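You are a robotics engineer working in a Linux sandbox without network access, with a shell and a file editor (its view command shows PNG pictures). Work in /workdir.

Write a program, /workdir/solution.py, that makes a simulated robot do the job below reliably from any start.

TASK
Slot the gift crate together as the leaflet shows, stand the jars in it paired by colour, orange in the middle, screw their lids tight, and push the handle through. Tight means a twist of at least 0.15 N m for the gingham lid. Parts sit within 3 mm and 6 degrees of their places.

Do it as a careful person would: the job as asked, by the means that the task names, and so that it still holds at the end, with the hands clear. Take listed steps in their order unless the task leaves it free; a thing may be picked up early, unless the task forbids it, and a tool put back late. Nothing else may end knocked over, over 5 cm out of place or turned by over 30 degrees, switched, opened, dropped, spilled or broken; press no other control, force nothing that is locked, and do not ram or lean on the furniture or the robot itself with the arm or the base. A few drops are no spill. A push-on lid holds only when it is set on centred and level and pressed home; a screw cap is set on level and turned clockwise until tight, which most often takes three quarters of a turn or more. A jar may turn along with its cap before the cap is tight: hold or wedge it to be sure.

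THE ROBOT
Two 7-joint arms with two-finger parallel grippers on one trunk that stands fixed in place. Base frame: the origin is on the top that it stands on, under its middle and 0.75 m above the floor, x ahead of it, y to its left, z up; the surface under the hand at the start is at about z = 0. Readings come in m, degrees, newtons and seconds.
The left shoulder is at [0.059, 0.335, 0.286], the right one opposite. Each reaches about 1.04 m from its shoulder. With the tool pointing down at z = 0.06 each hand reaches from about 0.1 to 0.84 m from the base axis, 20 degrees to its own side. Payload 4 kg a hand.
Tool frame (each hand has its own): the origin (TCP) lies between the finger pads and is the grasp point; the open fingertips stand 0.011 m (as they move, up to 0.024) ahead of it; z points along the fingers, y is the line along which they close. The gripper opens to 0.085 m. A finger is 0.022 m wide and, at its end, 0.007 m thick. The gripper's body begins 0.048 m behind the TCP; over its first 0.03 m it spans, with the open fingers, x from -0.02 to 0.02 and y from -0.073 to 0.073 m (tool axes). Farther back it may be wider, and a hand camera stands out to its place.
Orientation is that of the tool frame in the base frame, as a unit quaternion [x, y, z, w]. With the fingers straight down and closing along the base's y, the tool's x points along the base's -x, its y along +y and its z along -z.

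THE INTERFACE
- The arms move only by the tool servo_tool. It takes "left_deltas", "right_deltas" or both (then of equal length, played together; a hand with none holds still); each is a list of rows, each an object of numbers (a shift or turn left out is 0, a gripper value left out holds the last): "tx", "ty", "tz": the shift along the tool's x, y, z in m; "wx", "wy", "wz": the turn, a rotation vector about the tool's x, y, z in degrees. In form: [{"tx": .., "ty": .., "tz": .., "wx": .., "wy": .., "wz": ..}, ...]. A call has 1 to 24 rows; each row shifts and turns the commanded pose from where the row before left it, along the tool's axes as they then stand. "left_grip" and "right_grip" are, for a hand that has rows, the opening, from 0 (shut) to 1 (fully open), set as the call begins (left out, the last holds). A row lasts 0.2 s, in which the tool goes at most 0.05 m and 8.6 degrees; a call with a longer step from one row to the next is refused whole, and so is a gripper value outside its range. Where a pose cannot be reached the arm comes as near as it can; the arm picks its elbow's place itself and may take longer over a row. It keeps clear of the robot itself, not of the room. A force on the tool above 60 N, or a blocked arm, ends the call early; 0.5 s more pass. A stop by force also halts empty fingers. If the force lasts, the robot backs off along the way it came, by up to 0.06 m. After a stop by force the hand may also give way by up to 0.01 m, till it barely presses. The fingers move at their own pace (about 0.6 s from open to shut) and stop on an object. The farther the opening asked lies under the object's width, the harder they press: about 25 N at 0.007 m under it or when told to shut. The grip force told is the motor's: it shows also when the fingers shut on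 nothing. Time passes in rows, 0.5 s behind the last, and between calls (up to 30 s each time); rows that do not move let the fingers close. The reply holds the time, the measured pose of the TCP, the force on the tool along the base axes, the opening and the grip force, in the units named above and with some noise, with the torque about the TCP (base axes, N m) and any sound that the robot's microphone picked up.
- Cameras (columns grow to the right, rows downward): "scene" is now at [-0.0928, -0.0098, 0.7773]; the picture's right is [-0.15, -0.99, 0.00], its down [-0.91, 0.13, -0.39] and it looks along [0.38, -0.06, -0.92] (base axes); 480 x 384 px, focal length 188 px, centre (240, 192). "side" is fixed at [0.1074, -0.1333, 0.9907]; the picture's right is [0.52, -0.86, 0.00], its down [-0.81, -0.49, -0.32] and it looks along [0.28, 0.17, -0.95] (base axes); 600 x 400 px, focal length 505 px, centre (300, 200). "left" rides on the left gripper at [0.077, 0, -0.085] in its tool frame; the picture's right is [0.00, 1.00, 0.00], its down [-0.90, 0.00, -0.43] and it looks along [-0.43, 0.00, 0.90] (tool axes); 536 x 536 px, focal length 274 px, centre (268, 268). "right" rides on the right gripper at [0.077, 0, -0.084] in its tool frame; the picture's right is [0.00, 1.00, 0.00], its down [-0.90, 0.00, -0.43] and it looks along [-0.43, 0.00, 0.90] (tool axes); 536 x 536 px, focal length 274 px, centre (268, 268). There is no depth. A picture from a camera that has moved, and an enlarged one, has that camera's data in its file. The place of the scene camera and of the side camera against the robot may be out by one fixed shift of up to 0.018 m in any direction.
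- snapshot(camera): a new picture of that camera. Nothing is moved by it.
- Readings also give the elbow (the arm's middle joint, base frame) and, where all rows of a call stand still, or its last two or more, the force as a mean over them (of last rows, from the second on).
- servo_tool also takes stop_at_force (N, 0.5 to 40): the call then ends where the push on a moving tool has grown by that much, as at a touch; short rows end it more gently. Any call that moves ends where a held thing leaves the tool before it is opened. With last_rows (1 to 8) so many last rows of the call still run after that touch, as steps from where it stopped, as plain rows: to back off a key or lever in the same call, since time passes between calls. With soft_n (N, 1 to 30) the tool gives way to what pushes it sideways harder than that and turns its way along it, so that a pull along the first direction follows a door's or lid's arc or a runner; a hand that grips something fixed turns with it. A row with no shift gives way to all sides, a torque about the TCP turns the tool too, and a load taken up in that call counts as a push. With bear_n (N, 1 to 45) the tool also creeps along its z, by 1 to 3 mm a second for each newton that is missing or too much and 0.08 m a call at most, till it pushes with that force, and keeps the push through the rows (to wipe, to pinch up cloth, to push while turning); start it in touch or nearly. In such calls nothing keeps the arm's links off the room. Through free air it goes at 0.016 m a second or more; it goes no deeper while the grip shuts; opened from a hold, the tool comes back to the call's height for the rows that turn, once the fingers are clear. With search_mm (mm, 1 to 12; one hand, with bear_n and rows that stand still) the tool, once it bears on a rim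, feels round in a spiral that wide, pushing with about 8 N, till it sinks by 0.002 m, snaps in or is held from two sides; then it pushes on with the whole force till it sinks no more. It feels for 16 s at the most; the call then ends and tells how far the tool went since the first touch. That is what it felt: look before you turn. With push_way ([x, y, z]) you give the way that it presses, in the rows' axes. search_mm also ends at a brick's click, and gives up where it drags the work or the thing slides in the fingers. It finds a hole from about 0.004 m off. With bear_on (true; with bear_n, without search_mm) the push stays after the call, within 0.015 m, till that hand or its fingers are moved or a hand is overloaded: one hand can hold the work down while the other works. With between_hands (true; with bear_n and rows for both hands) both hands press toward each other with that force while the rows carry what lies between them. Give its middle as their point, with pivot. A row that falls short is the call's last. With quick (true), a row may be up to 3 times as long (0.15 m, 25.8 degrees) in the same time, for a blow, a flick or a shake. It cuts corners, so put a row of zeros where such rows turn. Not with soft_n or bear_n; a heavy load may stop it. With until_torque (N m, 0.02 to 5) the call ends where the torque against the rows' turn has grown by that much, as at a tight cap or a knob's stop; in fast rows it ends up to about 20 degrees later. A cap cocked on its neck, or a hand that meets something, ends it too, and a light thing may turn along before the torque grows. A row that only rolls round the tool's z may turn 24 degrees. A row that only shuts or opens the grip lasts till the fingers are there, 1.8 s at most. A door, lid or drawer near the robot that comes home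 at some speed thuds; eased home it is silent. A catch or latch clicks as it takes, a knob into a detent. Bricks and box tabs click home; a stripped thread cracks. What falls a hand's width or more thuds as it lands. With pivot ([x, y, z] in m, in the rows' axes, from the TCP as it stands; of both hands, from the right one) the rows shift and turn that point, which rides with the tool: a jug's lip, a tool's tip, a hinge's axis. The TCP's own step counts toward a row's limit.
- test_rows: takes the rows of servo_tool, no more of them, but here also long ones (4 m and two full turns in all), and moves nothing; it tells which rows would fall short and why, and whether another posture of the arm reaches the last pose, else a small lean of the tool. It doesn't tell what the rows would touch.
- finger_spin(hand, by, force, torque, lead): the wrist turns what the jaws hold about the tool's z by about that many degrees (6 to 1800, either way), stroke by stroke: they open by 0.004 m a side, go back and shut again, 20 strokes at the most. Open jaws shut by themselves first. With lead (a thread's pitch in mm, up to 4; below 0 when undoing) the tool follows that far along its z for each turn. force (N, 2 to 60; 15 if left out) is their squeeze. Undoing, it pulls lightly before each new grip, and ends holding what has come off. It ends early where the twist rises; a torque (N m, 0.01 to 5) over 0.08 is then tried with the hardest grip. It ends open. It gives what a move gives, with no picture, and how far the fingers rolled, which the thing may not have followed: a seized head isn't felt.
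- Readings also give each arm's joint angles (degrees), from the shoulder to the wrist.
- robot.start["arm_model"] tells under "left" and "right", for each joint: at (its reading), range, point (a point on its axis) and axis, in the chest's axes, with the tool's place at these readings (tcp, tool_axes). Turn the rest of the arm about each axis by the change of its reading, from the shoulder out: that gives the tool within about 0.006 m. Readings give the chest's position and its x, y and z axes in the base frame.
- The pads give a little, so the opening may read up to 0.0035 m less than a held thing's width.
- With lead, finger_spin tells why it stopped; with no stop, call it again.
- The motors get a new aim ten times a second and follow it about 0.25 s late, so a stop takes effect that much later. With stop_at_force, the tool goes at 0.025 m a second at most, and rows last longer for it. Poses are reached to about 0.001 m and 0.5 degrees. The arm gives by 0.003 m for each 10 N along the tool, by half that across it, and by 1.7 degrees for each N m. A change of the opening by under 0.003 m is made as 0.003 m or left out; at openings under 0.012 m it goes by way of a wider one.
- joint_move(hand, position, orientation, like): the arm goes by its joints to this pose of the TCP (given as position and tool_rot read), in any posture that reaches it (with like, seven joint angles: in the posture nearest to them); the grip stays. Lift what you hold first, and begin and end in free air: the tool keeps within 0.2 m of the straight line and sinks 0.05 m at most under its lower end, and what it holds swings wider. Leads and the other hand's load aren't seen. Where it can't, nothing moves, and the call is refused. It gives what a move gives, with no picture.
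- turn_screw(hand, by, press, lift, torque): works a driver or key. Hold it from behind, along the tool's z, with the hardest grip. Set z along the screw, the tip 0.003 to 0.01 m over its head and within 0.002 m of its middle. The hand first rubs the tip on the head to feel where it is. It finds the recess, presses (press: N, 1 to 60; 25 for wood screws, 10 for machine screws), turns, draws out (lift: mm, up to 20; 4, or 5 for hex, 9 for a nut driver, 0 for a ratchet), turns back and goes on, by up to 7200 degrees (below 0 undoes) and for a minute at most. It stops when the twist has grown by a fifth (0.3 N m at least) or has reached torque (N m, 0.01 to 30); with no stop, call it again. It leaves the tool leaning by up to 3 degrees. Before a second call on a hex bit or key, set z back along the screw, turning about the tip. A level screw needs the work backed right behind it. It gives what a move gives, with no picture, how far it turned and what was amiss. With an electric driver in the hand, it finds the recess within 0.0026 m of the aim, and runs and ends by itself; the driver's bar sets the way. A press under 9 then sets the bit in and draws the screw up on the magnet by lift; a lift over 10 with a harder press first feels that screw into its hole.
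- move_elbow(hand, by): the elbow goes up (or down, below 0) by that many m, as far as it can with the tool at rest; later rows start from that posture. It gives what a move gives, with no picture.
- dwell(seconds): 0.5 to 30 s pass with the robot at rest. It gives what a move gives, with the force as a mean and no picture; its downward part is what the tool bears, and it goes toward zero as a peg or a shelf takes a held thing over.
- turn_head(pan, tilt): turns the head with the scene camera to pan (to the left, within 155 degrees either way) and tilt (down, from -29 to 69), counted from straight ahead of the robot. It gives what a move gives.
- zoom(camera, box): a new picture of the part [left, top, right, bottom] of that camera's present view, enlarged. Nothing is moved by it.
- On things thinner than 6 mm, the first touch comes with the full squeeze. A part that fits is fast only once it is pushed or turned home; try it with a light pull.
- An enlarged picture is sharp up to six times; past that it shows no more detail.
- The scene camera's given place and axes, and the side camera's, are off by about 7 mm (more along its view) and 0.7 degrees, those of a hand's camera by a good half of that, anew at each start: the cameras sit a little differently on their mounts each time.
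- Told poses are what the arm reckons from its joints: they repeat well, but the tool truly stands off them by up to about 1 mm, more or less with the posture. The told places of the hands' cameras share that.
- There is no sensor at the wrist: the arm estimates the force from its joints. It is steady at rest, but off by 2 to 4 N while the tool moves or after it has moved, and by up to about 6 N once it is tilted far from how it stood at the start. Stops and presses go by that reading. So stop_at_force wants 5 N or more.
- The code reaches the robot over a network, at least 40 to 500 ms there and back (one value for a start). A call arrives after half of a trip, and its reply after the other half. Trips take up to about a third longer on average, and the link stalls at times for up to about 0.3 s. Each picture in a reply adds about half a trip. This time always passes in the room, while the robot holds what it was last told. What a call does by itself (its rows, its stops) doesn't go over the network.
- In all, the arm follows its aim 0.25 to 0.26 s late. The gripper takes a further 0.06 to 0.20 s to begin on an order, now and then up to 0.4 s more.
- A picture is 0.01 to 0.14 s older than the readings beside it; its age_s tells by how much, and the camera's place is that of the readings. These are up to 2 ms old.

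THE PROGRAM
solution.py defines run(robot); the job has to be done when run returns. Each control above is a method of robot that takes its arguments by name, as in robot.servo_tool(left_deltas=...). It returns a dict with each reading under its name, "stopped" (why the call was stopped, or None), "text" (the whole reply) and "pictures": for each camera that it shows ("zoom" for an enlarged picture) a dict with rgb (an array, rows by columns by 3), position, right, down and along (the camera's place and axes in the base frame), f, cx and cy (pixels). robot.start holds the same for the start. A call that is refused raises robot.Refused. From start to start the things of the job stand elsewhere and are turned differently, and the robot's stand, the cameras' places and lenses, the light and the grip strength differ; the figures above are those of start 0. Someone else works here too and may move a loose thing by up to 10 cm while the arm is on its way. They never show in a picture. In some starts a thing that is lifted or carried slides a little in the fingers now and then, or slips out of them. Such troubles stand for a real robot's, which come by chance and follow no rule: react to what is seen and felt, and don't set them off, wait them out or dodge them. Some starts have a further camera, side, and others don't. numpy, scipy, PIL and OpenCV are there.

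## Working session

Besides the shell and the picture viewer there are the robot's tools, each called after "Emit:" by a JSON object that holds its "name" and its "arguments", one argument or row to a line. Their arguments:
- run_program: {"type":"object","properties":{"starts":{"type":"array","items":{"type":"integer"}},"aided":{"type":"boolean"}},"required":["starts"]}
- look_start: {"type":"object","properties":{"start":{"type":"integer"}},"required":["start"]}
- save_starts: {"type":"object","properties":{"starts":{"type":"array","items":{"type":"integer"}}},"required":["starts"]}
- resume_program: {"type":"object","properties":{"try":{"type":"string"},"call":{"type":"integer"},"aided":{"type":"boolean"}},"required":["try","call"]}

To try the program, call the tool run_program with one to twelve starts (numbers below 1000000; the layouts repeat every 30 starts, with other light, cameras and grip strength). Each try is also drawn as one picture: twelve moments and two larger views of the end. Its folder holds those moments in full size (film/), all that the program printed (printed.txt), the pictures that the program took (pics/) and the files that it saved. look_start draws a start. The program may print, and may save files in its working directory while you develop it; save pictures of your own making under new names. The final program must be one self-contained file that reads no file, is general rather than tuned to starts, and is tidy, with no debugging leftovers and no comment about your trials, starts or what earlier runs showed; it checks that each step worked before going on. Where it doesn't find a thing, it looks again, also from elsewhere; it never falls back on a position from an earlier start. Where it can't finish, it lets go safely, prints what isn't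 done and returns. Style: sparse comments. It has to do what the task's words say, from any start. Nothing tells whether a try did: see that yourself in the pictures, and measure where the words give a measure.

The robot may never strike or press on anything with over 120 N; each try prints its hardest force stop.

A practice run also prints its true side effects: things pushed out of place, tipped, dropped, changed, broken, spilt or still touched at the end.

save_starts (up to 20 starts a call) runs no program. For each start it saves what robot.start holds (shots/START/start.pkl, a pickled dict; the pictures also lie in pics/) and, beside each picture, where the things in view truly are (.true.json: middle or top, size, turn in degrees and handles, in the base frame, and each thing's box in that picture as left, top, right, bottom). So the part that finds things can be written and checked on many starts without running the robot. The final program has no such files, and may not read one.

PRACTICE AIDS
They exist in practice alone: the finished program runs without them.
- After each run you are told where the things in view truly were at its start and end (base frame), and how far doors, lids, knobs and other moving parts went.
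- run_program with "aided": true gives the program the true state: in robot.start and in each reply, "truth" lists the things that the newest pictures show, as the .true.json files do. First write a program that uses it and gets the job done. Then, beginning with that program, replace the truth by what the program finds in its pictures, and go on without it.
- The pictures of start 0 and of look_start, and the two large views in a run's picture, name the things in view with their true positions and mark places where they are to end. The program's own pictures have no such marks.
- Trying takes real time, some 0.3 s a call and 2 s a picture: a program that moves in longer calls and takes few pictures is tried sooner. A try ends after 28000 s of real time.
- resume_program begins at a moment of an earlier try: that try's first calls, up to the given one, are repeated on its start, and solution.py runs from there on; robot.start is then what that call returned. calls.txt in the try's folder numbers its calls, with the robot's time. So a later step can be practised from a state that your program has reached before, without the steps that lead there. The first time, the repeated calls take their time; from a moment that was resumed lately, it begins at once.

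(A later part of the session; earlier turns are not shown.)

```bash
cd /workdir && cat src/b_fit.py
```

```text
# ---------------------------------------------------------------- pictures and model fitting

class Mount:
    """How a hand camera truly sits, relative to where it is told to be, and its white balance."""

    def __init__(self):
        self.error, self.gain = np.eye(4), np.ones(3, np.float32)


def camera_pose(picture):
    axes = np.array([picture['right'], picture['down'], picture['along']], float).T
    return pose(picture['position'], Rotation.from_matrix(axes).as_matrix())


class View:
    def __init__(self, picture, mount, tool, opening, blockers=()):
        self.rgb = np.ascontiguousarray(picture['rgb'][..., :3])
        self.told = camera_pose(picture)
        self.f, self.centre = picture['f'], np.array([picture['cx'], picture['cy']]) - 0.5
        self.size = np.array(self.rgb.shape[1::-1])
        self.mount, self.tool, self.opening, self.blockers = mount, tool, opening, blockers

    @property
    def frame(self):
        return self.told @ self.mount.error

    @property
    def eye(self):
        return self.frame[:3, 3]

    def move(self, T):
        """Correct the place that the picture was taken from."""
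        self.told, self.tool = T @ self.told, T @ self.tool

    def project(self, points):
        local = apply(inverse(self.frame), points)
        return self.centre + self.f * local[..., :2] / np.maximum(local[..., 2:], 1e-3)

    def on_level(self, pixels, z):
        rays = np.insert((np.asarray(pixels, float) - self.centre) / self.f, 2, 1, axis=-1) @ self.frame[:3, :3].T
        return self.eye + rays * (z - self.eye[2]) / np.minimum(rays[..., 2:], -1e-3)

    def sees(self, points, others=(), border=4):
        pixels = self.project(points)
        seen = ((pixels > border) & (pixels < self.size - 1 - border)).all(1)
        solids = [(fingers(self.opening), self.tool, 0.8 * MM)] + [(s, T, 1.5 * MM) for s, T in self.blockers]
        for solid, T, grow in solids + [(s, T, -0.2 * MM) for s, T in others]:
            if seen.any():
                back = inverse(T)
                seen[seen] = ~solid.hides(apply(back, points[seen]), apply(back, self.eye), grow)
        return seen

    @cached_property
    def uncovered(self):
        """1 where the picture shows the room rather than the gripper."""
        mask = np.zeros(self.rgb.shape[:2], np.uint8)
        mask[2:-2, 2:-2] = 1
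        for piece in fingers(self.opening).pieces:
            cv2.fillConvexPoly(mask, cv2.convexHull(self.project(apply(self.tool, piece)).astype(np.int32)), 0)
        return cv2.erode(mask, np.ones((9, 9)))

    def sharpness(self, points):
        """Pixels to the millimetre on a level surface at these points."""
        sight = self.eye - points
        return self.f * MM * np.maximum(sight[..., 2], 0) / (sight ** 2).sum(-1)

    def layer(self, tint):
        return tinted(self, tint, *self.mount.gain)


@lru_cache(12)
def tinted(view, tint, *gain):
    return tint(view.rgb.astype(np.float32) * np.float32(gain)).astype(np.float32).reshape(*view.rgb.shape[:2], -1)


def sample(image, pixels):
    maps = pixels.reshape(len(pixels), -1, 2).astype(np.float32)
    values = cv2.remap(image, maps, None, cv2.INTER_LINEAR, borderMode=cv2.BORDER_REPLICATE)
    return values.reshape(*pixels.shape[:-1], -1)


def find_edges(view, model, T, reach, others=()):
    """Match the model's visible edges to the picture within reach pixels."""
    points, halves, sign, group = model.edges(view, T)
    if len(points):
        along = (view.project(points + halves) - view.project(points - halves)) / 2
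        keep = view.sees(points, others) & (np.linalg.norm(along, axis=1) > 0.5)
        points, along, sign, group = points[keep], along[keep], sign[keep], group[keep]
    if not len(points):
        return None
    pixels = view.project(points)
    normal = unit(along[:, ::-1] * [1, -1])
    steps = np.arange(-np.ceil(reach * 2) - 2, np.ceil(reach * 2) + 3) / 2
    grid = (pixels[:, None, None] + steps[:, None, None] * normal[:, None, None]
            + np.linspace(-1, 1, 5)[:, None] * along[:, None, None])
    profile = sample(view.layer(model.tint), grid).mean(2)
    slope = profile[:, 2:] - profile[:, :-2]
    strength = np.where(sign[:, None] == 0, np.linalg.norm(slope, axis=2), slope[..., 0] * sign[:, None])
    left, middle, right = strength[:, :-2], strength[:, 1:-1], strength[:, 2:]
    offsets = steps[2:-2]
    merit = np.where((middle >= left) & (middle > right), np.sqrt(np.maximum(middle, 0)), 0)
    best = np.argmax(merit * np.exp(-0.7 * (offsets / reach) ** 2), axis=1)
    rows = np.arange(len(points))
    a, b, c = left[rows, best], middle[rows, best], right[rows, best]
    shift = offsets[best] + 0.25 * np.clip((a - c) / np.minimum(a - 2 * b + c, -1e-6), -1, 1)
    weight = np.clip((merit[rows, best] ** 2 - 0.7) / 2.5, 0, 1)
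    return dict(points=points, normal=normal, target=pixels + shift[:, None] * normal, shift=shift, weight=weight,
                group=group, brighter=np.tanh(slope[rows, best + 1, 0] / 4))


def fit(model, T, views, free, reach=(6, 4, 2.5, 1.5, 1.5), others=(), axes=np.eye(3), mount=None):
    """Refine a pose on edges. free: expected error along and about the axes, in mm and degrees.

    Bright faces bloom into dark ones by some part of a pixel, which is fitted along, as is the seat of a given mount.
    Returns the pose and the share of edges that agree with it."""
    sigma = np.maximum(np.r_[np.array(free[:3]) * MM, np.radians(free[3:]), 0.6], 1e-7)
    if mount:
        sigma = np.r_[sigma, [5 * MM] * 3, [0.01] * 3]
    start, T, bloom = T, T.copy(), 0.0
    for pixels in reach:
        found = [(view, find_edges(view, model, T, pixels, others)) for view in views]
        found = [(view, e, apply(inverse(T), e['points'])) for view, e in found if e]
        if not found:
            return T, 0.0
        for _ in range(3):
            state = np.r_[(T[:3, 3] - start[:3, 3]) @ axes, spin_of(T[:3, :3] @ start[:3, :3].T) @ axes, bloom]
            if mount:
                state = np.r_[state, mount.error[:3, 3], spin_of(mount.error[:3, :3])]
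            normal, push = np.diag(sigma ** -2), -state / sigma ** 2
            for view, e, local in found:
                frame, points = view.frame, apply(T, local)
                seen = apply(inverse(frame), points)
                miss = ((view.project(points) - e['target']) * e['normal']).sum(1) - bloom * e['brighter']
                pull = np.c_[e['normal'], -(e['normal'] * seen[:, :2]).sum(1) / seen[:, 2]] * view.f / seen[:, 2:]
                world = pull @ frame[:3, :3].T
                J = np.c_[world @ axes, np.cross(points - T[:3, 3], world) @ axes, -e['brighter']]
                if mount:
                    J = np.c_[J, -pull, -np.cross(seen, pull)]
                weight = e['weight'] / (1 + (miss / (0.3 * pixels)) ** 2) ** 2 / (0.4 * pixels) ** 2
                normal, push = normal + J.T @ (J * weight[:, None]), push - J.T @ (miss * weight)
            step = np.linalg.solve(normal, push)
            T, bloom = pose(T[:3, 3] + axes @ step[:3], spin(axes @ step[3:6]) @ T[:3, :3]), bloom + step[6]
            if mount:
                mount.error = mount.error @ pose(step[7:10], spin(step[10:]))
    return T, agreement(model, T, views, others)


def best_fit(model, T, views, free, others=(), axes=np.eye(3), enough=0.8):
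    """A fit that also tries poses round about as long as the agreement is less than enough."""
    def fit_from(start):
        return fit(model, start, views, free, (5, 4, 3, 2, 1.5, 1.5), others, axes)

    best = fit_from(T)
    nudges = [(k, sign * free[k]) for k in range(6) for sign in (-1, 1) if free[k] > 1.5]
    for _ in range(3):
        if best[1] >= enough or not nudges:
            break
        better = max((fit_from(shifted(best[0], axes[:, k] * size * MM) if k < 3 else
                               shifted(best[0], 0, spin(axes[:, k - 3] * np.radians(size)))) for k, size in nudges),
                     key=lambda found: found[1])
        if better[1] < best[1] + 0.02:
            break
        best = better
    return best


def agreement(model, T, views, others=()):
    """How well the pictures bear out the model's edges, 0 to 1. Every group of edges has a say."""
    found = [e for e in (find_edges(view, model, T, 2.0, others) for view in views) if e]
    if not found:
        return 0.0
    marks = np.concatenate([e['weight'] * np.exp(-0.5 * e['shift'] ** 2) for e in found])
    groups = np.concatenate([e['group'] for e in found])
    means = [(marks[groups == g].sum() + 0.5) / (np.sum(groups == g) + 1) for g in np.unique(groups)]
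    return np.exp(np.mean(np.log(means))) * min(1, len(marks) / 12)


def weave(view, T, others=()):
    """How far the checks on a lid are turned against its pose, within a quarter turn."""
    grid = np.mgrid[-16:17, -16:17].reshape(2, -1).T * MM
    grid = np.insert(grid[np.hypot(*grid.T) < 16.5 * MM], 2, LID.height / 2, axis=1)
    grid = grid[view.sees(apply(T, grid), others)]
    if len(grid) < 200:
        return None
    values = sample(view.layer(redness), view.project(apply(T, grid)))[:, 0]
    along = grid @ ring(1, 0, 240)[:120].T
    waves = [np.abs((values - values.mean()) @ np.exp(2j * np.pi * along / period)) for period in np.arange(5.6, 7.5, 0.3) * MM]
    return wrap(1.5 * np.argmax(np.reshape(np.max(waves, axis=0), (2, 60)).prod(0)), 90)


def fit_checks(T, views, free, others=(), axes=np.eye(3), turns=(0, 90, 180, 270)):
    """Fit a lid by its checks, which may lie four ways round unless its turn is known."""
    yaw = next((yaw for yaw in (weave(view, T, others) for view in views) if yaw is not None), None)
    if yaw is None:
        return T, 0.0
    return max((fit(GINGHAM, T @ pose(R=rot('z', yaw + turn)), views, free, (5, 4, 3, 2, 1.5, 1.5), others, axes)
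                for turn in turns), key=lambda found: found[1])
```

```bash
cd /workdir && cat src/c_find.py
```

```text
# ---------------------------------------------------------------- finding things

class Chart:
    """Pictures laid over a surface and merged. Rows run along x, columns along y."""

    def __init__(self, views, centre, half, level, cell=1.5 * MM, known=()):
        self.views, self.cell, self.low, self.known = views, cell, np.asarray(centre[:2]) - half, known
        flat = np.indices(np.round(2 * np.asarray(half) / cell).astype(int)).transpose(1, 2, 0) * cell + self.low
        self.points = np.dstack([flat, level(flat) * np.ones(flat.shape[:2])]).astype(np.float32)

    def mean(self, tint, treat=lambda values: values):
        total, weights = 0, np.full((*self.points.shape[:2], 1), 0.1, np.float32)
        for view in self.views:
            pixels = view.project(self.points).astype(np.float32)
            weight = sample(view.uncovered, pixels) * np.minimum(view.sharpness(self.points), 1.2)[..., None].astype(np.float32) ** 2
            if weight.max() > 0.05:
                total, weights = total + treat(sample(view.layer(tint), pixels)) * weight, weights + weight
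        return total / weights

    def grain(self):
        """Edge strength, away from known things, as a vector at twice the angle of the step, so that both senses add up."""
        def doubled(lab):
            gx, gy = cv2.Sobel(lab, -1, 0, 1, scale=0.25), cv2.Sobel(lab, -1, 1, 0, scale=0.25)
            xx, yy, xy = (cv2.transform(p, np.ones((1, 3))) for p in (gx * gx, gy * gy, gx * gy))
            return np.dstack([xx - yy, 2 * xy]) / (xx + yy + 30)[..., None]

        grain = self.mean(shade, doubled) + np.zeros(2, np.float32)
        for thing in self.known:
            outline = cv2.convexHull(((apply(thing.T, thing.model.corners)[:, :2] - self.low) / self.cell)[:, ::-1].astype(np.int32))
            cv2.polylines(cv2.fillConvexPoly(grain, outline, 0), [outline], True, 0, int(0.012 / self.cell))
        return grain

    def peaks(self, score, apart, count):
        size = 2 * int(apart / self.cell) + 1
        cells = np.argwhere((score >= cv2.dilate(score, np.ones((size, size)))) & (score > 0))
        cells = cells[np.argsort(-score[tuple(cells.T)])[:count]]
        return [self.points[i, j].astype(float) for i, j in cells]

    def discs(self, radius):
        n = int(radius / self.cell) + 3
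        x, y = np.mgrid[-n:n + 1, -n:n + 1]
        band, angle = np.exp(-(np.hypot(x, y) - radius / self.cell) ** 2), 2 * np.arctan2(y, x)
        cosine, sine = cv2.split(self.grain())
        return (cv2.filter2D(cosine, -1, band * np.cos(angle)) + cv2.filter2D(sine, -1, band * np.sin(angle))) / band.sum()

    def rectangles(self, length, width, count, whole=True):
        """The best places and headings for an outline of this size; unless it has to be whole, its ends may be faint."""
        grain, (rows, columns) = self.grain(), self.points.shape[:2]
        a, b, size = length / self.cell / 2, width / self.cell / 2, int(np.hypot(rows, columns))
        found = []
        for yaw in np.arange(0, 180, np.degrees(2 / a)):
            turn = rot('z', yaw)[:2, :2]
            origin = np.array([rows, columns]) / 2 - turn @ [size / 2, size / 2]
            field = cv2.warpAffine(grain @ np.float32([np.cos(np.radians(2 * yaw)), np.sin(np.radians(2 * yaw))]),
                                   np.c_[turn, origin][::-1], (size, size), flags=cv2.INTER_LINEAR | cv2.WARP_INVERSE_MAP)
            along, ends = cv2.blur(-field, (int(a) | 1, 1)), cv2.blur(field, (1, max(int(1.6 * b), 2) | 1))
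            i, j = int(round(a)), int(round(b))
            sides = np.maximum([np.minimum(along[:-2 * j, i + k:size - i + k], along[2 * j:, i + k:size - i + k]) for k in (-i // 2, i // 2)], 0)
            tips = np.maximum([ends[j:-j, :-2 * i], ends[j:-j, 2 * i:]], 0)
            score = sides.min(0) * tips.min(0) if whole else sides.mean(0) * sides.max(0) * (0.3 + tips.sum(0))
            for _ in range(4 if whole else 12):
                _, best, _, (u, v) = cv2.minMaxLoc(score)
                cv2.circle(score, (u, v), 12, 0, -1)
                found.append((best, self.low + self.cell * (origin + turn @ [u + i, v + j]), yaw))
        kept = []
        for best, place, yaw in sorted(found, key=lambda entry: -entry[0]):
            if best > 0.002 and len(kept) < count and not any(
                    np.linalg.norm(place - p) < (0.012 if whole else 0.025) and abs(wrap(yaw - y, 180)) < 12 for p, y in kept):
                kept.append((place, yaw))
        return kept


def base_pose(x, y, yaw, z=MAT + BASE.thickness / 2):
    return pose([x, y, z], rot('z', yaw) @ rot('x', 90))


def find_base(view, centre, half):
    chart = Chart([view], centre, half, lambda _: MAT + BASE.thickness, 2 * MM)
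    fits = [fit(BASE, base_pose(*place, yaw), [view], (8, 8, 8, 3, 3, 4), reach=(first, 6, 4, 2.5, 1.5, 1.5))
            for place, yaw in chart.rectangles(BASE.length, BASE.height, 3) for first in (6, 14)]
    return max(fits + [(None, 0.0)], key=lambda found: found[1])


def calibrate(views, rough):
    """Find the camera's true seat and white balance from several views of the base, and the base's pose."""
    mount, corners = views[0].mount, box((-0.1, 0.1), (0.006,), (-0.07, 0.07))
    views = [view for view in views if view.sees(apply(rough, corners)).sum() >= 3]

    def misses(x):
        mount.error = pose(x[:3], spin(x[3:6]))
        points = apply(base_pose(*x[6:]), corners)
        return np.concatenate([x[:3] * 60, x[3:6] * 30] + [(view.project(points) - seen).ravel() for view, seen in sightings])

    x = np.r_[np.zeros(6), rough[:2, 3], heading(rough[:3, 0])]
    for least in (0.7, 0.8):
        sightings = []
        for view in views:
            T, score = find_base(view, rough[:2, 3], (0.15, 0.15))
            if score > least:
                turned = pose(R=rot('y', 0 if T[:3, 0] @ rough[:3, 0] > 0 else 180))
                sightings.append((view, view.project(apply(T @ turned, corners))))
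        if len(sightings) < 4:
            return rough, 0.0
        x = least_squares(misses, x, x_scale='jac', loss='soft_l1', f_scale=0.5).x
        misses(x)
    T, score = fit(BASE, base_pose(*x[6:]), views, (5, 5, 0.3, 0.1, 0.1, 2), reach=(3, 2, 1.5, 1.5), mount=mount)
    beside = apply(T, box((-0.135, -0.12, 0.12, 0.135), (-0.006,), np.linspace(-0.06, 0.06, 7)))
    felt = np.vstack([sample(view.rgb, view.project(beside[view.sees(beside)])) for view in views])
    gain = np.array([118, 140, 160]) / np.median(felt, axis=0)
    mount.gain = (gain / gain.max()).astype(np.float32)
    return T, score


class Thing:
    """Something on the table. Once it is part of the crate, seat is its pose in the crate's frame."""

    def __init__(self, model, T, score=1.0):
        self.model, self.T, self.score = model, T, score
        self.jam = self.seat = None
        self.tries = 0

    @property
    def place(self):
        return self.T[:3, 3]

    def overlaps(self, other):
        core = self.model.skin[::7] * 0.7
        inside = other.model.distance(apply(inverse(other.T) @ self.T, np.vstack([core, core / 2]))) < 1 * MM
        return inside.mean() > 0.15


class Crate:
    """The plates that stand in the crate so far, as one model."""

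    def __init__(self, parts):
        self.parts, self.tint = parts, shade

    def edges(self, view, T):
        found = []
        for number, part in enumerate(self.parts):
            points, halves, sign, group = part.model.edges(view, T @ part.seat)
            seen = view.sees(points, [(other.model, T @ other.seat) for other in self.parts if other is not part])
            found.append((points[seen], halves[seen], sign[seen], np.full(seen.sum(), number)))
        return [np.concatenate(column) for column in zip(*found)]

    def likeliest(self, views, T, places, others, count):
        """Of these places and yaws near the pose T, the ones that lay most edges on edges."""
        merit = np.zeros(len(places))
        for view in views:
            points, halves = self.edges(view, T)[:2]
            seen = view.sees(points, others)
            if seen.any():
                normal = unit((view.project(points + halves) - view.project(points - halves))[seen, ::-1] * [1, -1])
                local, image = apply(inverse(T), points[seen]), cv2.GaussianBlur(view.layer(shade), (0, 0), 2)
                pixels = np.array([view.project(apply(pose([*place[:2], 0], rot('z', yaw)), local)) for place, yaw in places])
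                step = sample(image, pixels + 1.5 * normal) - sample(image, pixels - 1.5 * normal)
                merit += np.sqrt(np.linalg.norm(step, axis=2)).sum(1)
        return [places[k] for k in np.argsort(-merit)[:count]]


class Room:
    """What is known of the table: the tray, the leaflet, the crate's frame and the things."""

    def __init__(self, views, base):
        self.frame = pose([*base[:2, 3], 0], rot('z', wrap(heading(base[:3, 0]) - 90, 180)))
        self.things = [Thing(BASE, base)]
        self.things[0].seat = base_pose(0, 0, 90)
        self.centre, self.half = np.r_[base[0, 3] + 0.05, base[1, 3]], np.array([0.3, 0.46])
        chart = Chart(views, self.centre, self.half + [0.08, 0], lambda _: MAT, 3 * MM)
        outline = largest_patch(chart.mean(BLUE)[..., 0] > 0.45)
        if outline is None:
            raise Trouble('the tray is not to be seen')
        middle, size, angle = cv2.minAreaRect((chart.low + outline * chart.cell).astype(np.float32))
        self.tray, self.tray_half = pose([*middle, 0], rot('z', angle)), (np.array(size) + chart.cell) / 2 + 7 * MM
        self.leaflet = self.find_leaflet(views)
        self.fixtures = [Thing(Solid([box((-1, 1), (-1, 1), (-0.1, 0))]), np.eye(4)),
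                         Thing(Solid([box(*np.outer(self.tray_half, (-1, 1)), (-0.1, MAT - 0.5 * MM))]), self.tray)]
        self.fixtures += [self.leaflet] if self.leaflet else []

    def find_leaflet(self, views):
        chart = Chart(views, self.centre + [0.22, 0], (0.14, 0.38), lambda _: 0.0, 2 * MM)
        white = (chart.mean(WHITE)[..., 0] > 0.4) & (self.beyond_tray(chart.points) > 0)
        outline = largest_patch(cv2.morphologyEx(white.astype(np.uint8), cv2.MORPH_OPEN, np.ones((2, 2))))
        if outline is None or np.ptp(outline[:, 1]) * chart.cell < 0.15:
            return None
        points = chart.low + outline * chart.cell
        depths = [(points @ rot('z', yaw)[:2, :2], yaw) for yaw in np.arange(-25, 25, 0.5)]
        local, yaw = max(depths, key=lambda entry: np.sum(entry[0][:, 0] < np.percentile(entry[0][:, 0], 2) + 3 * MM))
        front = np.percentile(local[:, 0], 2)
        foot = local[local[:, 0] < front + 0.012, 1]
        tent = [(x, y, z) for y in (foot.min(), foot.max()) for x, z in ((front, 0), (front + 0.115, 0.28), (front + 0.25, 0))]
        return Thing(Solid([tent]), pose(R=rot('z', yaw)))

    def beyond_tray(self, points):
        local = (points[..., :2] - self.tray[:2, 3]) @ self.tray[:2, :2]
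        return (np.abs(local) - self.tray_half).max(-1)

    def floor(self, points, ease=0.012):
        return MAT * np.clip(0.5 - self.beyond_tray(points) / (2 * ease), 0, 1)

    def others(self, *but):
        return [(thing.model, thing.T) for thing in self.things if thing not in but]

    def guesses(self, model, lying, whole, views, centre, half, known):
        """Poses worth testing; each entry lists the turns that one place may have."""
        def chart(height, cell=1.5 * MM):
            return Chart(views, centre, half, lambda points: self.floor(points) + height, cell, () if whole else known)

        def at(place, height, yaws, R=np.eye(3)):
            return [pose([*place[:2], self.floor(place) + height], rot('z', yaw) @ R) for yaw in yaws]

        def patches(chart, tint, radius, count):
            return chart.peaks(cv2.GaussianBlur(chart.mean(tint), (0, 0), radius / chart.cell), 0.018, count)

        def bars(height, length, width, count, R, under=0.0):
            return [[shifted(at(place, height - under, [yaw], R)[0], rot('z', yaw)[:, 0] * slide * MM) for slide in slides]
                    for place, yaw in chart(height).rectangles(length, width, count * (2 - whole), whole)]

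        many, slides = 12 if np.prod(half) > 0.03 else 5, [0] if whole else range(-18, 19, 6)
        if model is JAR:
            tops = chart(47.4 * MM)
            return [at(p, 26 * MM, range(0, 90, 10)) for p in tops.peaks(tops.discs(16.4 * MM), 0.018, many + 2)]
        if model is LID:
            return [at(p, 5.5 * MM, [0]) for p in patches(chart(8 * MM, 2 * MM), reddish, 0.011, 2 * many)]
        if model is HANDLE:
            return bars((14 * MM, 6 * MM)[lying], HANDLE.height, 12 * MM, many // 2, rot('y', 90))
        if model is END and not lying:
            return [at(p, 63 * MM, range(0, 180, 8)) for z in (0.118, 0.09)
                    for p in patches(chart(z, 2 * MM), GREEN, 0.006, many // 2)]
        if model is END:
            return [[T @ pose([0, 0, 0.014]) for T in at(p, 4 * MM, range(0, 360, 8), rot('x', 90))]
                    for p in patches(chart(8 * MM, 3 * MM), GREEN, 0.03, 3)]
        if lying:
            return [[T @ pose(R=rot('y', turn)) for T in poses] for turn in (0, 180)
                    for poses in bars(8 * MM, model.length, model.height, many // 2, rot('x', 90), 4 * MM)]
        return bars(model.height, model.length, 8 * MM, many, np.eye(3), model.height / 2)

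    def nearby(self, model, T, but, within=0.04):
        return [(m, P) for m, P in self.others(*but) if np.linalg.norm(P[:2, 3] - T[:2, 3]) < m.reach + model.reach + within]

    def measure(self, model, T, views, but=(), enough=0.0):
        """Fit a model near a pose, on the views that show it best."""
        views, near = best_views(views, apply(T, model.corners[::3]), 4), self.nearby(model, T, but)
        thing = Thing(model, *best_fit(model, T, views, (4.5, 4.5, 4.5, 8, 8, 8), near, T[:3, :3], enough))
        if model is LID and thing.score > 0.25:
            thing.T, thing.score = fit_checks(thing.T, views, (3, 3, 4, 10, 10, 3), near)
        if model is HANDLE:
            thing.T = x_up(thing.T)
        else:
            self.settle(thing, views, near)
        self.judge(thing, views)
        return thing

    def measure_lid(self, lid, views):
        """Measure a lid whose pose, with its turn, is nearly known."""
        near = self.nearby(LID, lid.T, [lid])
        return Thing(LID, *max((fit_checks(shifted(lid.T, beside), views, (2, 2, 2.5, 6, 6, 3), near, turns=[0])
                                for beside in [0, *ring(4.5 * MM, 0, 6)]), key=lambda found: found[1]))

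    def measure_seated(self, thing, views):
        """Measure a part that is thought to stand level in the crate."""
        if thing.model is LID:
            return self.measure_lid(thing, views)
        level = shifted(thing.T, 0, swing(thing.T[:3, 2], UP))
        level[2, 3] = self.frame[2, 3] + {END: 73, SIDE: 40, JAR: 47}.get(thing.model, 36) * MM
        return Thing(thing.model, *best_fit(thing.model, level, views, (2, 2, 0, 0, 0, 4), self.nearby(thing.model, level, [thing]), enough=0.7))

    def seat(self, thing, T, height):
        """Make a thing part of the crate, level at this height."""
        seen = inverse(self.frame) @ T
        thing.seat = pose([*seen[:2, 3], height], rot('z', heading(seen[:3, 0])))
        thing.T = self.frame @ thing.seat

    def locate_jar(self, jar, views, shift, turn):
        """Measure a jar in its cell, where it may be off by so many mm and degrees."""
        starts = [shifted(jar.T, beside, rot('z', yaw)) for beside in [0, *ring(shift * MM, 0, 6 * (shift > 2))]
                  for yaw in np.arange(-turn, turn + 1, 8)]
        T, score = max((fit(JAR, start, views, (shift, shift, 0, 0, 0, 6), (4, 3, 2, 1.5, 1.5), self.nearby(JAR, jar.T, [jar]))
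                        for start in starts), key=lambda found: found[1])
        trace('locate jar', score)  # dbg
        if score > 0.55:
            self.seat(jar, T, jar.seat[2, 3])

    def settle(self, thing, views, near):
        """Rest a thing level on what is under it, if the pictures agree."""
        k = np.argmax(np.abs(thing.T[2, :3]))
        axis = thing.T[:3, k] * np.sign(thing.T[2, k])
        on_base = BASE.distance(apply(inverse(self.things[0].T), [[*thing.place[:2], MAT + 6 * MM]]))[0] < 0
        z = MAT * (self.beyond_tray(thing.place) < 0) + BASE.thickness * on_base + np.ptp(thing.model.corners[:, k]) / 2
        if abs(thing.place[2] - z) < 0.008 and angle_between(axis, UP) < 10 and thing.score > 0.4:
            level = shifted(lowered(thing.T, z, views), 0, swing(axis, UP))
            model = GINGHAM if thing.model is LID else thing.model
            T, score = max((fit(model, shifted(level, beside), views, (3, 3, 0, 0, 0, 6), (3, 2, 1.5, 1.5), near)
                            for beside in [0, *ring(2.5 * MM, 0, 4 * (model is JAR))]), key=lambda found: found[1])
            if score > thing.score - (0.1 if isinstance(model, Plate) else 0.25):
                thing.T, thing.score = T, max(score, thing.score)

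    def search(self, model, views, count, centre=None, half=None, but=(), thorough=True):
        """Look for so many more things of this kind than the room holds. Returns the best fits, with some doubtful ones."""
        centre, half = (self.centre, self.half) if centre is None else (centre, np.array([half, half]))
        known = [thing for thing in self.things if thing not in but]

        def distinct(things, least, most):
            kept = []
            for thing in sorted(things, key=lambda thing: -thing.score):
                if thing.score > least and len(kept) < most and not any(map(thing.overlaps, known + kept)):
                    kept.append(thing)
            return kept

        tried = []
        for lying, whole in ((0, True), (1, True), (0, False), (1, False))[:{JAR: 1, LID: 1, END: 2}.get(model, 2 + 2 * thorough)]:
            fresh = []
            for poses in self.guesses(model, lying, whole, views, centre, half, known + distinct(tried, 0.7, count) + self.fixtures[2:]):
                guess = Thing(model, poses[0])
                if not any(guess.overlaps(thing) for thing in known if thing.model is not BASE):
                    if len(poses) > 1:
                        best = best_views(views, apply(guess.T, model.corners[::3]), 3)
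                        guess.T = max(poses, key=lambda T: fit(model, T, best, (4, 4, 1, 1, 1, 3), reach=(4,))[1])
                    fresh.append(self.measure(model, guess.T, views, but))
            tried += [thing if thing.score > 0.72 else self.measure(model, thing.T, views, but, 0.72)
                      for thing in distinct(fresh, 0.25, count + 1)]
            if len(distinct(tried, 0.7, count)) == count:
                break
        LOG.extend((model.name, 0, t.place.round(3), round(t.score, 2), t.jam, t.T) for t in tried)  # dbg
        return distinct(tried, 0.3, count + 2)

    def track(self, thing, views):
        """Measure a loose thing again, or find it nearby if it was moved. Forgets a thing that isn't found."""
        seen = self.measure(thing.model, thing.T, views, [thing], 0.72)
        if seen.score < SURE or seen.jam != thing.jam:
            found = self.search(thing.model, views[-1:], 2, thing.place[:2], 0.16, [thing])
            seen = next((other for other in found if other.score > SURE and other.jam == thing.jam), None)
        if seen:
            thing.T, thing.score = seen.T, seen.score
        else:
            self.things.remove(thing)
        return seen is not None

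    def fit_crate(self, views):
        """The crate's frame as these views show it, or None."""
        crate = Crate([thing for thing in self.things if thing.seat is not None and isinstance(thing.model, Plate)])

        def fit_from(place, yaw):
            return fit(crate, pose([*place[:2], 0], rot('z', yaw)), views, (4, 4, 1.5, 0.2, 0.2, 2), (8, 5, 3, 2, 1.5, 1.5),
                       self.others(*crate.parts))

        yaw = heading(self.frame[:3, 0])
        frame, score = fit_from(self.frame[:2, 3], yaw)
        if score < 0.6:
            chart = Chart(views, self.frame[:2, 3], (0.24, 0.24), lambda _: MAT + BASE.thickness, 2 * MM)
            starts = [(place, yaw + wrap(turn - 90 - yaw, 180)) for place, turn in chart.rectangles(BASE.length, BASE.height, 4)]
            near = [(self.frame[:3, 3] + [x, y, 0], yaw + turn) for x in np.arange(-4, 5) * 0.004 for y in np.arange(-4, 5) * 0.004
                    for turn in (-7.5, -5, -2.5, 0, 2.5, 5, 7.5)]
            starts += crate.likeliest(views, self.frame, near, self.others(*crate.parts), 6)
            frame, score = max([(frame, score)] + [fit_from(*start) for start in starts], key=lambda found: found[1])
        trace('crate', score, frame)  # dbg
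        return frame if score > 0.45 else None

    def track_crate(self, views):
        frame = self.fit_crate(views)
        if frame is None:
            return False
        self.frame = lowered(frame, 0.0, views)
        for thing in self.things:
            if thing.seat is not None:
                thing.T = self.frame @ thing.seat
        return True

    def resting_places(self, thing, views, middle):
        """Level poses for a thing where these views show most bare mat round it."""
        k = np.argmax(np.abs(thing.T[2, :3]))
        R = swing(thing.T[:3, k] * np.sign(thing.T[2, k]), UP) @ thing.T[:3, :3]
        chart = Chart(views, middle, (0.16, 0.18), lambda _: MAT, 3 * MM)
        bare = cv2.distanceTransform(np.pad(chart.mean(BLUE)[..., 0] > 0.3, 1).astype(np.uint8), cv2.DIST_L2, 3)[1:-1, 1:-1] * chart.cell
        poses = [pose(place - UP * (thing.model.corners @ R[2]).min(), rot('z', yaw) @ R)
                 for place in chart.peaks(bare, 0.03, 5) for yaw in range(0, 360, 30)]
        room = [sample(bare, (apply(T, thing.model.skin)[:, :2] - chart.low)[:, ::-1] / chart.cell).min() for T in poses]
        return [T for T, space in zip(poses, room) if space >= 0.6 * max(room)]

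    def unswept(self, points, views):
        """The share of these points that stand over the mat and that no view shows to be clear, as beside a rack."""
        doubtful = (self.beyond_tray(points) < -0.012) & (points[:, 2] < MAT + 0.014)
        for view in views:
            doubtful &= ~(view.sees(points) & (sample(view.layer(BLUE), view.project(points))[:, 0] > 0.5))
        return doubtful.mean()

    def share(self, tint, points, views):
        values = [(sample(view.layer(tint), view.project(points[seen])).mean(), seen.mean() * view.sharpness(points[0]) ** 2)
                  for view in views for seen in [view.sees(points)] if seen.any()]
        return np.average([v for v, _ in values], weights=[w for _, w in values]) if values else 0.0

    def judge(self, thing, views):
        """Mark down a fit whose colours are wrong or that stands where nothing can."""
        if self.leaflet and self.leaflet.model.distance(apply(inverse(self.leaflet.T), thing.place[None]))[0] < 0:
            thing.score = 0.0
        length = np.diag(np.ptp(thing.model.corners, axis=0))[2 * (thing.model is HANDLE)]
        spine = apply(thing.T, np.outer(np.linspace(-0.46, 0.46, 16), length))
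        if self.beyond_tray(thing.place) > 0.04 and thing.place[2] < 0.08:
            plain = spine if isinstance(thing.model, Plate) else ring(0.035, 0, 16) + thing.place * [1, 1, 0.3]
            thing.score *= np.clip(3.7 - 4 * self.share(VIVID, plain, views), 0, 1)
        if thing.model is JAR:
            top = apply(thing.T, np.vstack([ring(r, 0.022, 8) for r in (0.006, 0.012)]))
            shares = {jam: self.share(mask, top, views) for jam, mask in JAMS.items()}
            thing.jam = max(shares, key=shares.get)
            thing.score *= min(1, shares[thing.jam] / 0.3)
        elif thing.model is END:
            thing.score *= min(1, self.share(GREEN, apply(thing.T, box((-0.02, 0, 0.02), (0,), (-0.03, 0, 0.03))), views) / 0.6)
        elif thing.model is not LID:
            thing.score *= np.clip(1.2 - 2.5 * self.share(FELT, spine, views), 0, 1)


def lowered(T, z, views):
    """A pose moved along the line of sight to a known height."""
    sight = T[:3, 3] - np.mean([view.eye for view in views], axis=0)
    return shifted(T, sight * (z - T[2, 3]) / sight[2])


def best_views(views, points, count):
    """The views of one camera that show these points best."""
    merit = {view: view.sharpness(points.mean(0)) * view.sees(points).mean() for view in views}
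    ranked = sorted(views, key=merit.get, reverse=True)
    return max(([view for view in ranked if view.mount is mount][:count] for mount in {view.mount for view in views}),
               key=lambda chosen: sum(merit[view] for view in chosen))


def largest_patch(mask):
    outlines = cv2.findContours(mask.astype(np.uint8), cv2.RETR_EXTERNAL, cv2.CHAIN_APPROX_NONE)[0]
    return max(outlines, key=cv2.contourArea)[:, 0, ::-1] if outlines else None
LOG = []  # dbg
```

```bash
cd /workdir && cat src/d_arm.py src/e_plan.py
```

```text
# ---------------------------------------------------------------- arms

class Arm:
    """One arm with its camera. A stance is the tool's x, y, z, its yaw (unwrapped) and its lean about the base's x and y."""

    def __init__(self, robot, name):
        self.robot, self.name = robot, name
        self.side = 1 if name == 'left' else -1
        self.shoulder = np.array([0.059, 0.335 * self.side, 0.286])
        self.park = np.array([0.47, 0.43 * self.side, 0.33, 110 * self.side, 0, 0])
        self.mount, self.other, self.looks, self.asked = Mount(), None, 0, 0.085
        self.held = self.grasp = self.in_hand = None
        self.read(robot.start)
        self.stance = self.measured(heading(self.tool[:3, 3] - self.shoulder) + self.side * (160 - self.joints[6]))
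        self.camera = inverse(self.tool) @ camera_pose(robot.start['pictures'][name])

    def read(self, reply):
        self.opening, self.twist = reply[self.name + '_opening'], reply[self.name + '_torque'][2]
        self.joints = np.array(reply[self.name + '_joint angles'])
        self.stands_at(pose(reply[self.name + '_position'], Rotation.from_quat(reply[self.name + '_tool_rot']).as_matrix()))

    def stands_at(self, tool):
        self.tool = tool
        if self.held:
            self.held.T = tool @ self.in_hand

    def measured(self, yaw):
        return np.r_[self.tool[:3, 3], angles_of(self.tool[:3, :3], yaw)]

    def parked(self):
        return np.abs(self.stance[:3] - self.park[:3]).max() < 0.01

    def wound_up(self):
        """True when the elbow has passed over the shoulder and left the first joint turned the wrong way round."""
        return self.joints[1] < 0 and abs(self.joints[0]) > 100

    def unwind(self):
        """From the parking place, stand the upper arm upright and turn the shoulder's joints back."""
        self.attempt(np.r_[self.shoulder[:2] + [0.32, 0], 0.3, self.park[3:]])
        self.raise_elbow()
        turn, like = Rotation.from_matrix(facing(*self.stance[3:])).as_quat(), self.joints * [0, 0, 0, 1, 0, 1, 1]
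        trace('unwind', self.name, self.joints)  # dbg
        with suppress(self.robot.Refused):
            self.read(self.robot.joint_move(hand=self.name, position=self.stance[:3].tolist(), orientation=turn.tolist(), like=like.tolist()))
        trace('unwound', self.name, self.joints)  # dbg

    def raise_elbow(self):
        self.read(self.robot.move_elbow(hand=self.name, by=0.2))

    def holds(self):
        return self.held is not None and abs(self.opening - self.grasp.width) < 4 * MM

    def yaw_room(self, stance):
        """Degrees left to the nearer end of the wrist's range."""
        return 155 - abs(self.side * (stance[3] - heading(stance[:3] - self.shoulder)) - 160)

    def wrist(self, stance):
        """Where the wrist is, seen from the shoulder."""
        return stance[:3] - 0.31 * facing(*stance[3:])[:, 2] - self.shoulder

    def cramped(self, stance):
        """True where the elbow is at its limit, or so nearly over the shoulder that the joints there may swing round."""
        wrist = self.wrist(stance)
        span = np.linalg.norm(wrist)
        return span < 0.255 or angle_between(wrist, UP) - np.degrees(np.arccos(min((span ** 2 + 0.0786) / (0.842 * span), 1))) < 7

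    def eased(self, stance):
        """A stance moved out from the shoulder till the arm has room."""
        while self.cramped(stance):
            stance = stance + np.r_[unit(self.wrist(stance)[:2]) * 0.005, 0, 0, 0, 0]
        return stance

    def reaches(self, stance, margin=0.012):
        wrist = self.wrist(stance)
        return (self.yaw_room(stance) >= 0 and np.hypot(*wrist[:2]) > 0.18 + margin and 0.255 + margin < np.linalg.norm(wrist) < 0.7
                and np.hypot(*(stance[:2] - self.other.shoulder[:2])) > 0.2 + 3 * margin)

    def stance_for(self, T):
        return np.r_[T[:3, 3], angles_of(T[:3, :3], heading(T[:3, 3] - self.shoulder) + self.side * 160)]

    def aim(self, target, distance, yaw, pitch=0.0, high=15.0):
        """The stance that shows the target so many degrees above the picture's middle."""
        R = rot('z', yaw) @ rot('y', pitch) @ DOWN
        camera = pose(R=R) @ self.camera
        return self.stance_for(pose(target - camera[:3, :3] @ rot('x', high)[:, 2] * distance - camera[:3, 3], R))

    def arc(self, start, goal):
        """Stances from start to goal on a curve round the shoulder, a row apart."""
        a, b = ([np.hypot(*(s[:2] - self.shoulder[:2])), heading(s[:3] - self.shoulder), *s[2:]] for s in (start, goal))
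        count = max(np.linalg.norm(goal[:3] - start[:3]) / 0.03, np.abs(goal[3:] - start[3:]).sum() / 8)
        return [np.r_[self.shoulder[:2] + s[0] * rot('z', s[1])[:2, 0], s[2:]] for s in np.linspace(a, b, int(count) + 2)[1:]]

    def line(self, goals, step, turn):
        """Stances from the present one through the goals, no farther apart than a step and a turn."""
        path = [self.stance]
        for goal in goals:
            change = goal - path[-1]
            count = int(np.ceil(max(np.linalg.norm(change[:3]) / step, np.abs(change[3:]).sum() / turn, 1)))
            path += list(np.linspace(path[-1], goal, count + 1)[1:])
        return path

    def rows(self, goals, step, turn):
        path = self.line(goals, step, turn)
        steps = [inverse(frame_of(a)) @ frame_of(b) for a, b in zip(path, path[1:])]
        return path, [dict(zip(('tx', 'ty', 'tz', 'wx', 'wy', 'wz'), map(float, [*T[:3, 3], *np.degrees(spin_of(T[:3, :3]))])))
                      for T in steps]

    def can_follow(self, goals):
        try:
            reply = self.robot.test_rows(**{self.name + '_deltas': self.rows(goals[::-1 - len(goals) // 12][::-1], 0.3, 60)[1]})
        except self.robot.Refused:
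            return False
        trace('test', self.name, reply['text'][:300]) if 'fall short' in reply['text'] else 0  # dbg
        return 'fall short' not in reply['text']

    def attempt(self, *goals, opening=None, step=0.04, turn=8.4, **options):
        """Go through the stances in straight lines; a repeated stance is a pause. Returns why it ended early, or None."""
        path, rows = self.rows(goals or [self.stance], step, turn)
        if opening is not None:
            self.asked, options[self.name + '_grip'] = opening, float(np.clip(opening / 0.085, 0, 1))
        for first in range(0, len(rows), 24):
            reply = self.robot.servo_tool(**{self.name + '_deltas': rows[first:first + 24]}, **options)
            self.read(reply)
            why = reply['stopped'] or ('out of reach' if 'out of reach' in reply['text'] else None)
            heard(reply, why)  # dbg
            if why:
                part = path[first:first + 25]
                line = np.vstack([np.linspace(a, b, 20) for a, b in zip(part, part[1:])])
                nearest = min(line, key=lambda stance: np.hypot(*np.multiply(apart(frame_of(stance), self.tool), (1, MM))))
                self.stance = nearest if "row's line" in why else self.measured(nearest[3])
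                return why
        self.stance = path[-1]
        drift(self, path, options)  # dbg
        if not close_to(frame_of(self.stance), self.tool, 4.5 * MM, 2) and not self.held:
            trace('off', self.name, apart(frame_of(self.stance), self.tool))  # dbg
            self.stance = self.measured(self.stance[3])
        return None

    def move(self, *goals, **options):
        self.check(self.attempt(*goals, **options))

    def check(self, why):
        if why:
            raise Trouble(f'the {self.name} arm was stopped: {why}')
        if self.held and not self.holds():
            raise Trouble(f'the {self.held.model.name} slipped out')

    def feel(self, *goals, force=7.0):
        """Go slowly till something is touched; True if so."""
        why = self.attempt(*goals, goals[-1], step=0.005, turn=3, stop_at_force=force)
        self.check(None)
        return why is not None

    def backed(self, distance, stance=None):
        """A stance drawn back along the fingers."""
        stance = self.stance if stance is None else stance
        return stance - np.r_[facing(*stance[3:])[:, 2] * distance, 0, 0, 0]

    def shut(self):
        self.move(self.stance, self.stance, opening=0)

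    def let_go(self, opening):
        self.held = None
        self.move(self.stance, self.stance, opening=opening)

    def look(self, free=True):
        """Take a picture. Its camera pose also tells where the tool stands, and in free air where it was sent."""
        reply = self.robot.snapshot(camera=self.name)
        picture = reply['pictures'][self.name]
        if free:
            self.looks += 1
            change = inverse(self.tool @ self.camera) @ camera_pose(picture)
            self.camera = self.camera @ pose(change[:3, 3] / self.looks, spin(spin_of(change[:3, :3]) / self.looks))
        self.stands_at(camera_pose(picture) @ inverse(self.camera))
        if free:
            self.stance = (self.stance + self.measured(self.stance[3])) / 2
        view = View(picture, self.mount, self.tool, self.opening, [(hand(self.other.opening), self.other.tool)])
        looked(self, view, reply)  # dbg
        return view


# ---------------------------------------------------------------- grasps

class Grasp:
    """The tool's pose G in a thing's frame, the width held, and the opening to come in with."""

    def __init__(self, G, width, play, cost):
        self.G, self.width, self.cost = G, width, cost
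        self.entry, self.release = width + play, max(width + min(play, 6 * MM), 0.016)


def pinches(point, closing, approach, width, play, cost, leans=(0,)):
    """Grasps whose fingertips reach a point; when they lean, their leading corner does. Sizes in mm."""
    for lean in leans:
        z = spin(np.multiply(closing, np.radians(lean))) @ approach
        for y in (np.array(closing), np.negative(closing)):
            x = np.cross(y, z)
            origin = np.multiply(point, MM) - z * tip_reach(width * MM) - x * 0.011 * np.sign(round(x @ approach, 6))
            yield Grasp(pose(origin, np.c_[x, y, z]), width * MM, play * MM, cost + (lean / 20) ** 2)


def plate_grasps(plate):
    half, top = plate.length / 2 / MM, plate.height / 2 / MM
    depth = min(26, 2 * top - 16)
    for x in np.arange(-(half // 7) + 2, half // 7 - 1) * 7:
        for way in (1, -1):
            pad = np.array([(x + a, 0, way * (top - b)) for a in range(-10, 11, 2) for b in np.linspace(1, depth, 7)]) * MM
            cover = np.mean(plate.distance(pad) < 0)
            if cover > 0.55:
                cost = (x / 30) ** 2 + 6 * (1 - cover)
                yield from pinches((x, 0, way * (top - depth)), (0, 1, 0), (0, 0, -way), 8, 14, cost, (0, -12, 12, -24, 24))
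                yield from pinches((x, 0, way * (top - depth)), (0, 1, 0), (0, 0, -way), 8, 8, cost + 4)
            if top < 35 and abs(x) < 50:
                for play, cost in ((12, 0), (6, 3)):
                    yield from pinches((x, -2.3 * way, 0), (0, 0, 1), (0, -way, 0), 2 * top, play, cost + (x / 40) ** 2, (0, -20, 20, -35, 35))
    for way in (1, -1):
        if plate is END:
            yield from pinches((0, -2.3 * way, -63.5), (1, 0, 0), (0, -way, 0), 40, 12, 4, (0,))
            for x in (-65, 65):
                yield from pinches((x, -2.3 * way, -33), (0, 0, 1), (0, -way, 0), 38, 10, 2, (0, 20 * way * np.sign(x)))
        for x, z, width in {SHORT: [(27.75, -1, 46.5), (-27.75, -1, 46.5)],
                            LONG: [(55.75, 1, 46.5), (-55.75, 1, 46.5), (0, 1, 47)]}.get(plate, ()):
            yield from pinches((x, -0.8 * way, z * 8.7), (1, 0, 0), (0, -way, 0), width, 2.6, 12, (35 * way * z,))


@lru_cache(None)
def grasps(model):
    if isinstance(model, Plate):
        return list(plate_grasps(model))
    found = []
    if model is HANDLE:
        for end in (-1, 1):
            for depth, cost in ((9, 0), (4.3, 2)):
                found += pinches((-depth, 0, end * 90.5), (0, 1, 0), (-1, 0, 0), 12, 14, cost)
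        return found
    for closing in ring(1, 0, 24)[:12]:
        for play, cost in ((14, 0), (7, 3)):
            depth, width = (16.5, 36) if model is JAR else (0.5, 42)
            found += pinches((0, 0, depth), closing, (0, 0, -1), width, play, cost)
            for lean in (9, 18, 27, 38, 50):
                lower = min(lean / 9, 2) if model is JAR else min(lean / 6, 4.5)
                found += pinches((0, 0, depth - lower), closing, (0, 0, -1), width, play, cost + 6, (-lean, lean))
    return found


class Planner:
    """Chooses arms and grasps for taking a thing and bringing it to one of its goal poses."""

    def __init__(self, room, thing, goals, views=(), failures=(), before=None, steepest=None):
        self.room, self.thing, self.goals, self.views, self.failures = room, thing, goals, views, failures
        self.obstacles = room.fixtures + [other for other in room.things if other is not thing]
        self.before, self.known, self.steepest = before, {}, steepest or (24 if thing.model is JAR else 35)

    def effort(self, arm, tool, steepest=60):
        if angle_between(tool[:3, 2], -UP) > steepest:
            return np.inf
        stance = arm.stance_for(tool)
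        if not arm.reaches(stance, 0):
            return np.inf
        failed = sum(17 * close_to(where, tool, 0.012, 25) + 3 * close_to(where, tool, 0.05, 181) for who, where in self.failures if who is arm)
        return ((angle_between(tool[:3, 2], -UP) / 14) ** 2 + 4 * max(0, 1 - arm.yaw_room(stance) / 30)
                + 15 * max(0, -arm.side * stance[1]) + 8 * (not arm.reaches(stance, 0.008)) + failed)

    def crowding(self, tool, *openings):
        key = (*(tool[:3].ravel() * 3000).round(), *openings)
            self.known[key] = 0.0
            for other in self.obstacles:
                room = min(gap(hand(opening), tool, other.model, other.T, 8 * MM) for opening in openings)
                self.known[key] += (4 - room / (2 * MM)) ** 2 if room > 0.3 * MM else np.inf
                if np.isinf(self.known[key]):
                    break

    def taking(self, arm, grasp, exact):
        tool = self.thing.T @ grasp.G
        cost = grasp.cost + self.effort(arm, tool)
        if self.before:
            cost += 6 * (arm is not self.before[0]) + 2 * (not close_to(tool, self.before[1], 1, 9))
        if exact and cost < np.inf:
            tips = box((-0.012, 0, 0.012), np.outer((-1, 1), grasp.entry / 2 + np.array([0, 0.004, 0.009])).ravel(),
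                       [tip_reach(grasp.width) - 0.003])
            cost += self.crowding(tool, grasp.entry, grasp.width) + 40 * self.room.unswept(apply(tool, tips), self.views)
        return cost

    def placing(self, arm, grasp, exact, G=None):
        """The cost of the best goal for this grasp, and that goal."""
        best = np.inf, None
        for goal in self.goals:
            tool = goal @ (grasp.G if G is None else G)
            cost = self.effort(arm, tool, self.steepest)
            if exact and cost < best[0]:
                cost += self.crowding(tool, grasp.release)
            if cost < best[0]:
                best = cost, goal
        return best

    def partner(self, arm, grasp, G):
        """The best grasp for the other hand to take over with, while this one holds the thing at G."""
        def cost(second, exact):
            spread = angle_between(G[:3, 2], second.G[:3, 2])
            if not 65 < spread < 135:
                return np.inf
            total = second.cost + (self.placing(arm.other, second, exact)[0] if second.G[2, 2] < -0.9 else np.inf)
            if exact and total < np.inf:
                room = gap(hand(grasp.entry), G, hand(second.entry), second.G, 0.02)
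                total += (10 - room / (2 * MM)) ** 2 / 4 if room > 7 * MM else np.inf
            return total
        return cheapest(grasps(self.thing.model), cost)

    def choose(self, arms):
        """An arm and a grasp to take the thing with: straight to its goal, else by a change of hands, else to set it down."""
        def direct(option, exact):
            cost = taken(option, exact)
            return cost + self.placing(*option, exact)[0] if cost < np.inf else cost

        def handed(option, exact):
            cost = taken(option, exact)
            return cost + self.partner(*option, option[1].G)[0] if exact and cost < np.inf else cost

        def taken(option, exact):
            return self.taking(*option, exact)

        options = [(arm, grasp) for arm in arms for grasp in grasps(self.thing.model)]
        for cost, most in ((direct, 200), (handed, 25), (taken, 50)):
            if cost is not handed or self.thing.T[2, 2] < 0.7 or isinstance(self.thing.model, Plate):
                total, option = cheapest(options, cost, most)
                if option:
                    trace('plan', cost.__name__, self.thing.model.name, total, option[0].name, option[0].stance_for(self.thing.T @ option[1].G), option[1].entry)  # dbg
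                    return option
        raise Trouble(f'the {self.thing.model.name} is out of the fingers\' reach')


def cheapest(options, cost, most=200):
    """The option of least exact cost. The rough cost is never more than the exact one."""
    best, tested = (np.inf, None), 0
    for rough, option in sorted(((cost(option, False), option) for option in options), key=lambda entry: entry[0]):
        if rough >= best[0] or tested >= most:
            break
        exact = cost(option, True)
        tested += exact < np.inf
        if exact < best[0]:
            best = exact, option
    return best
```

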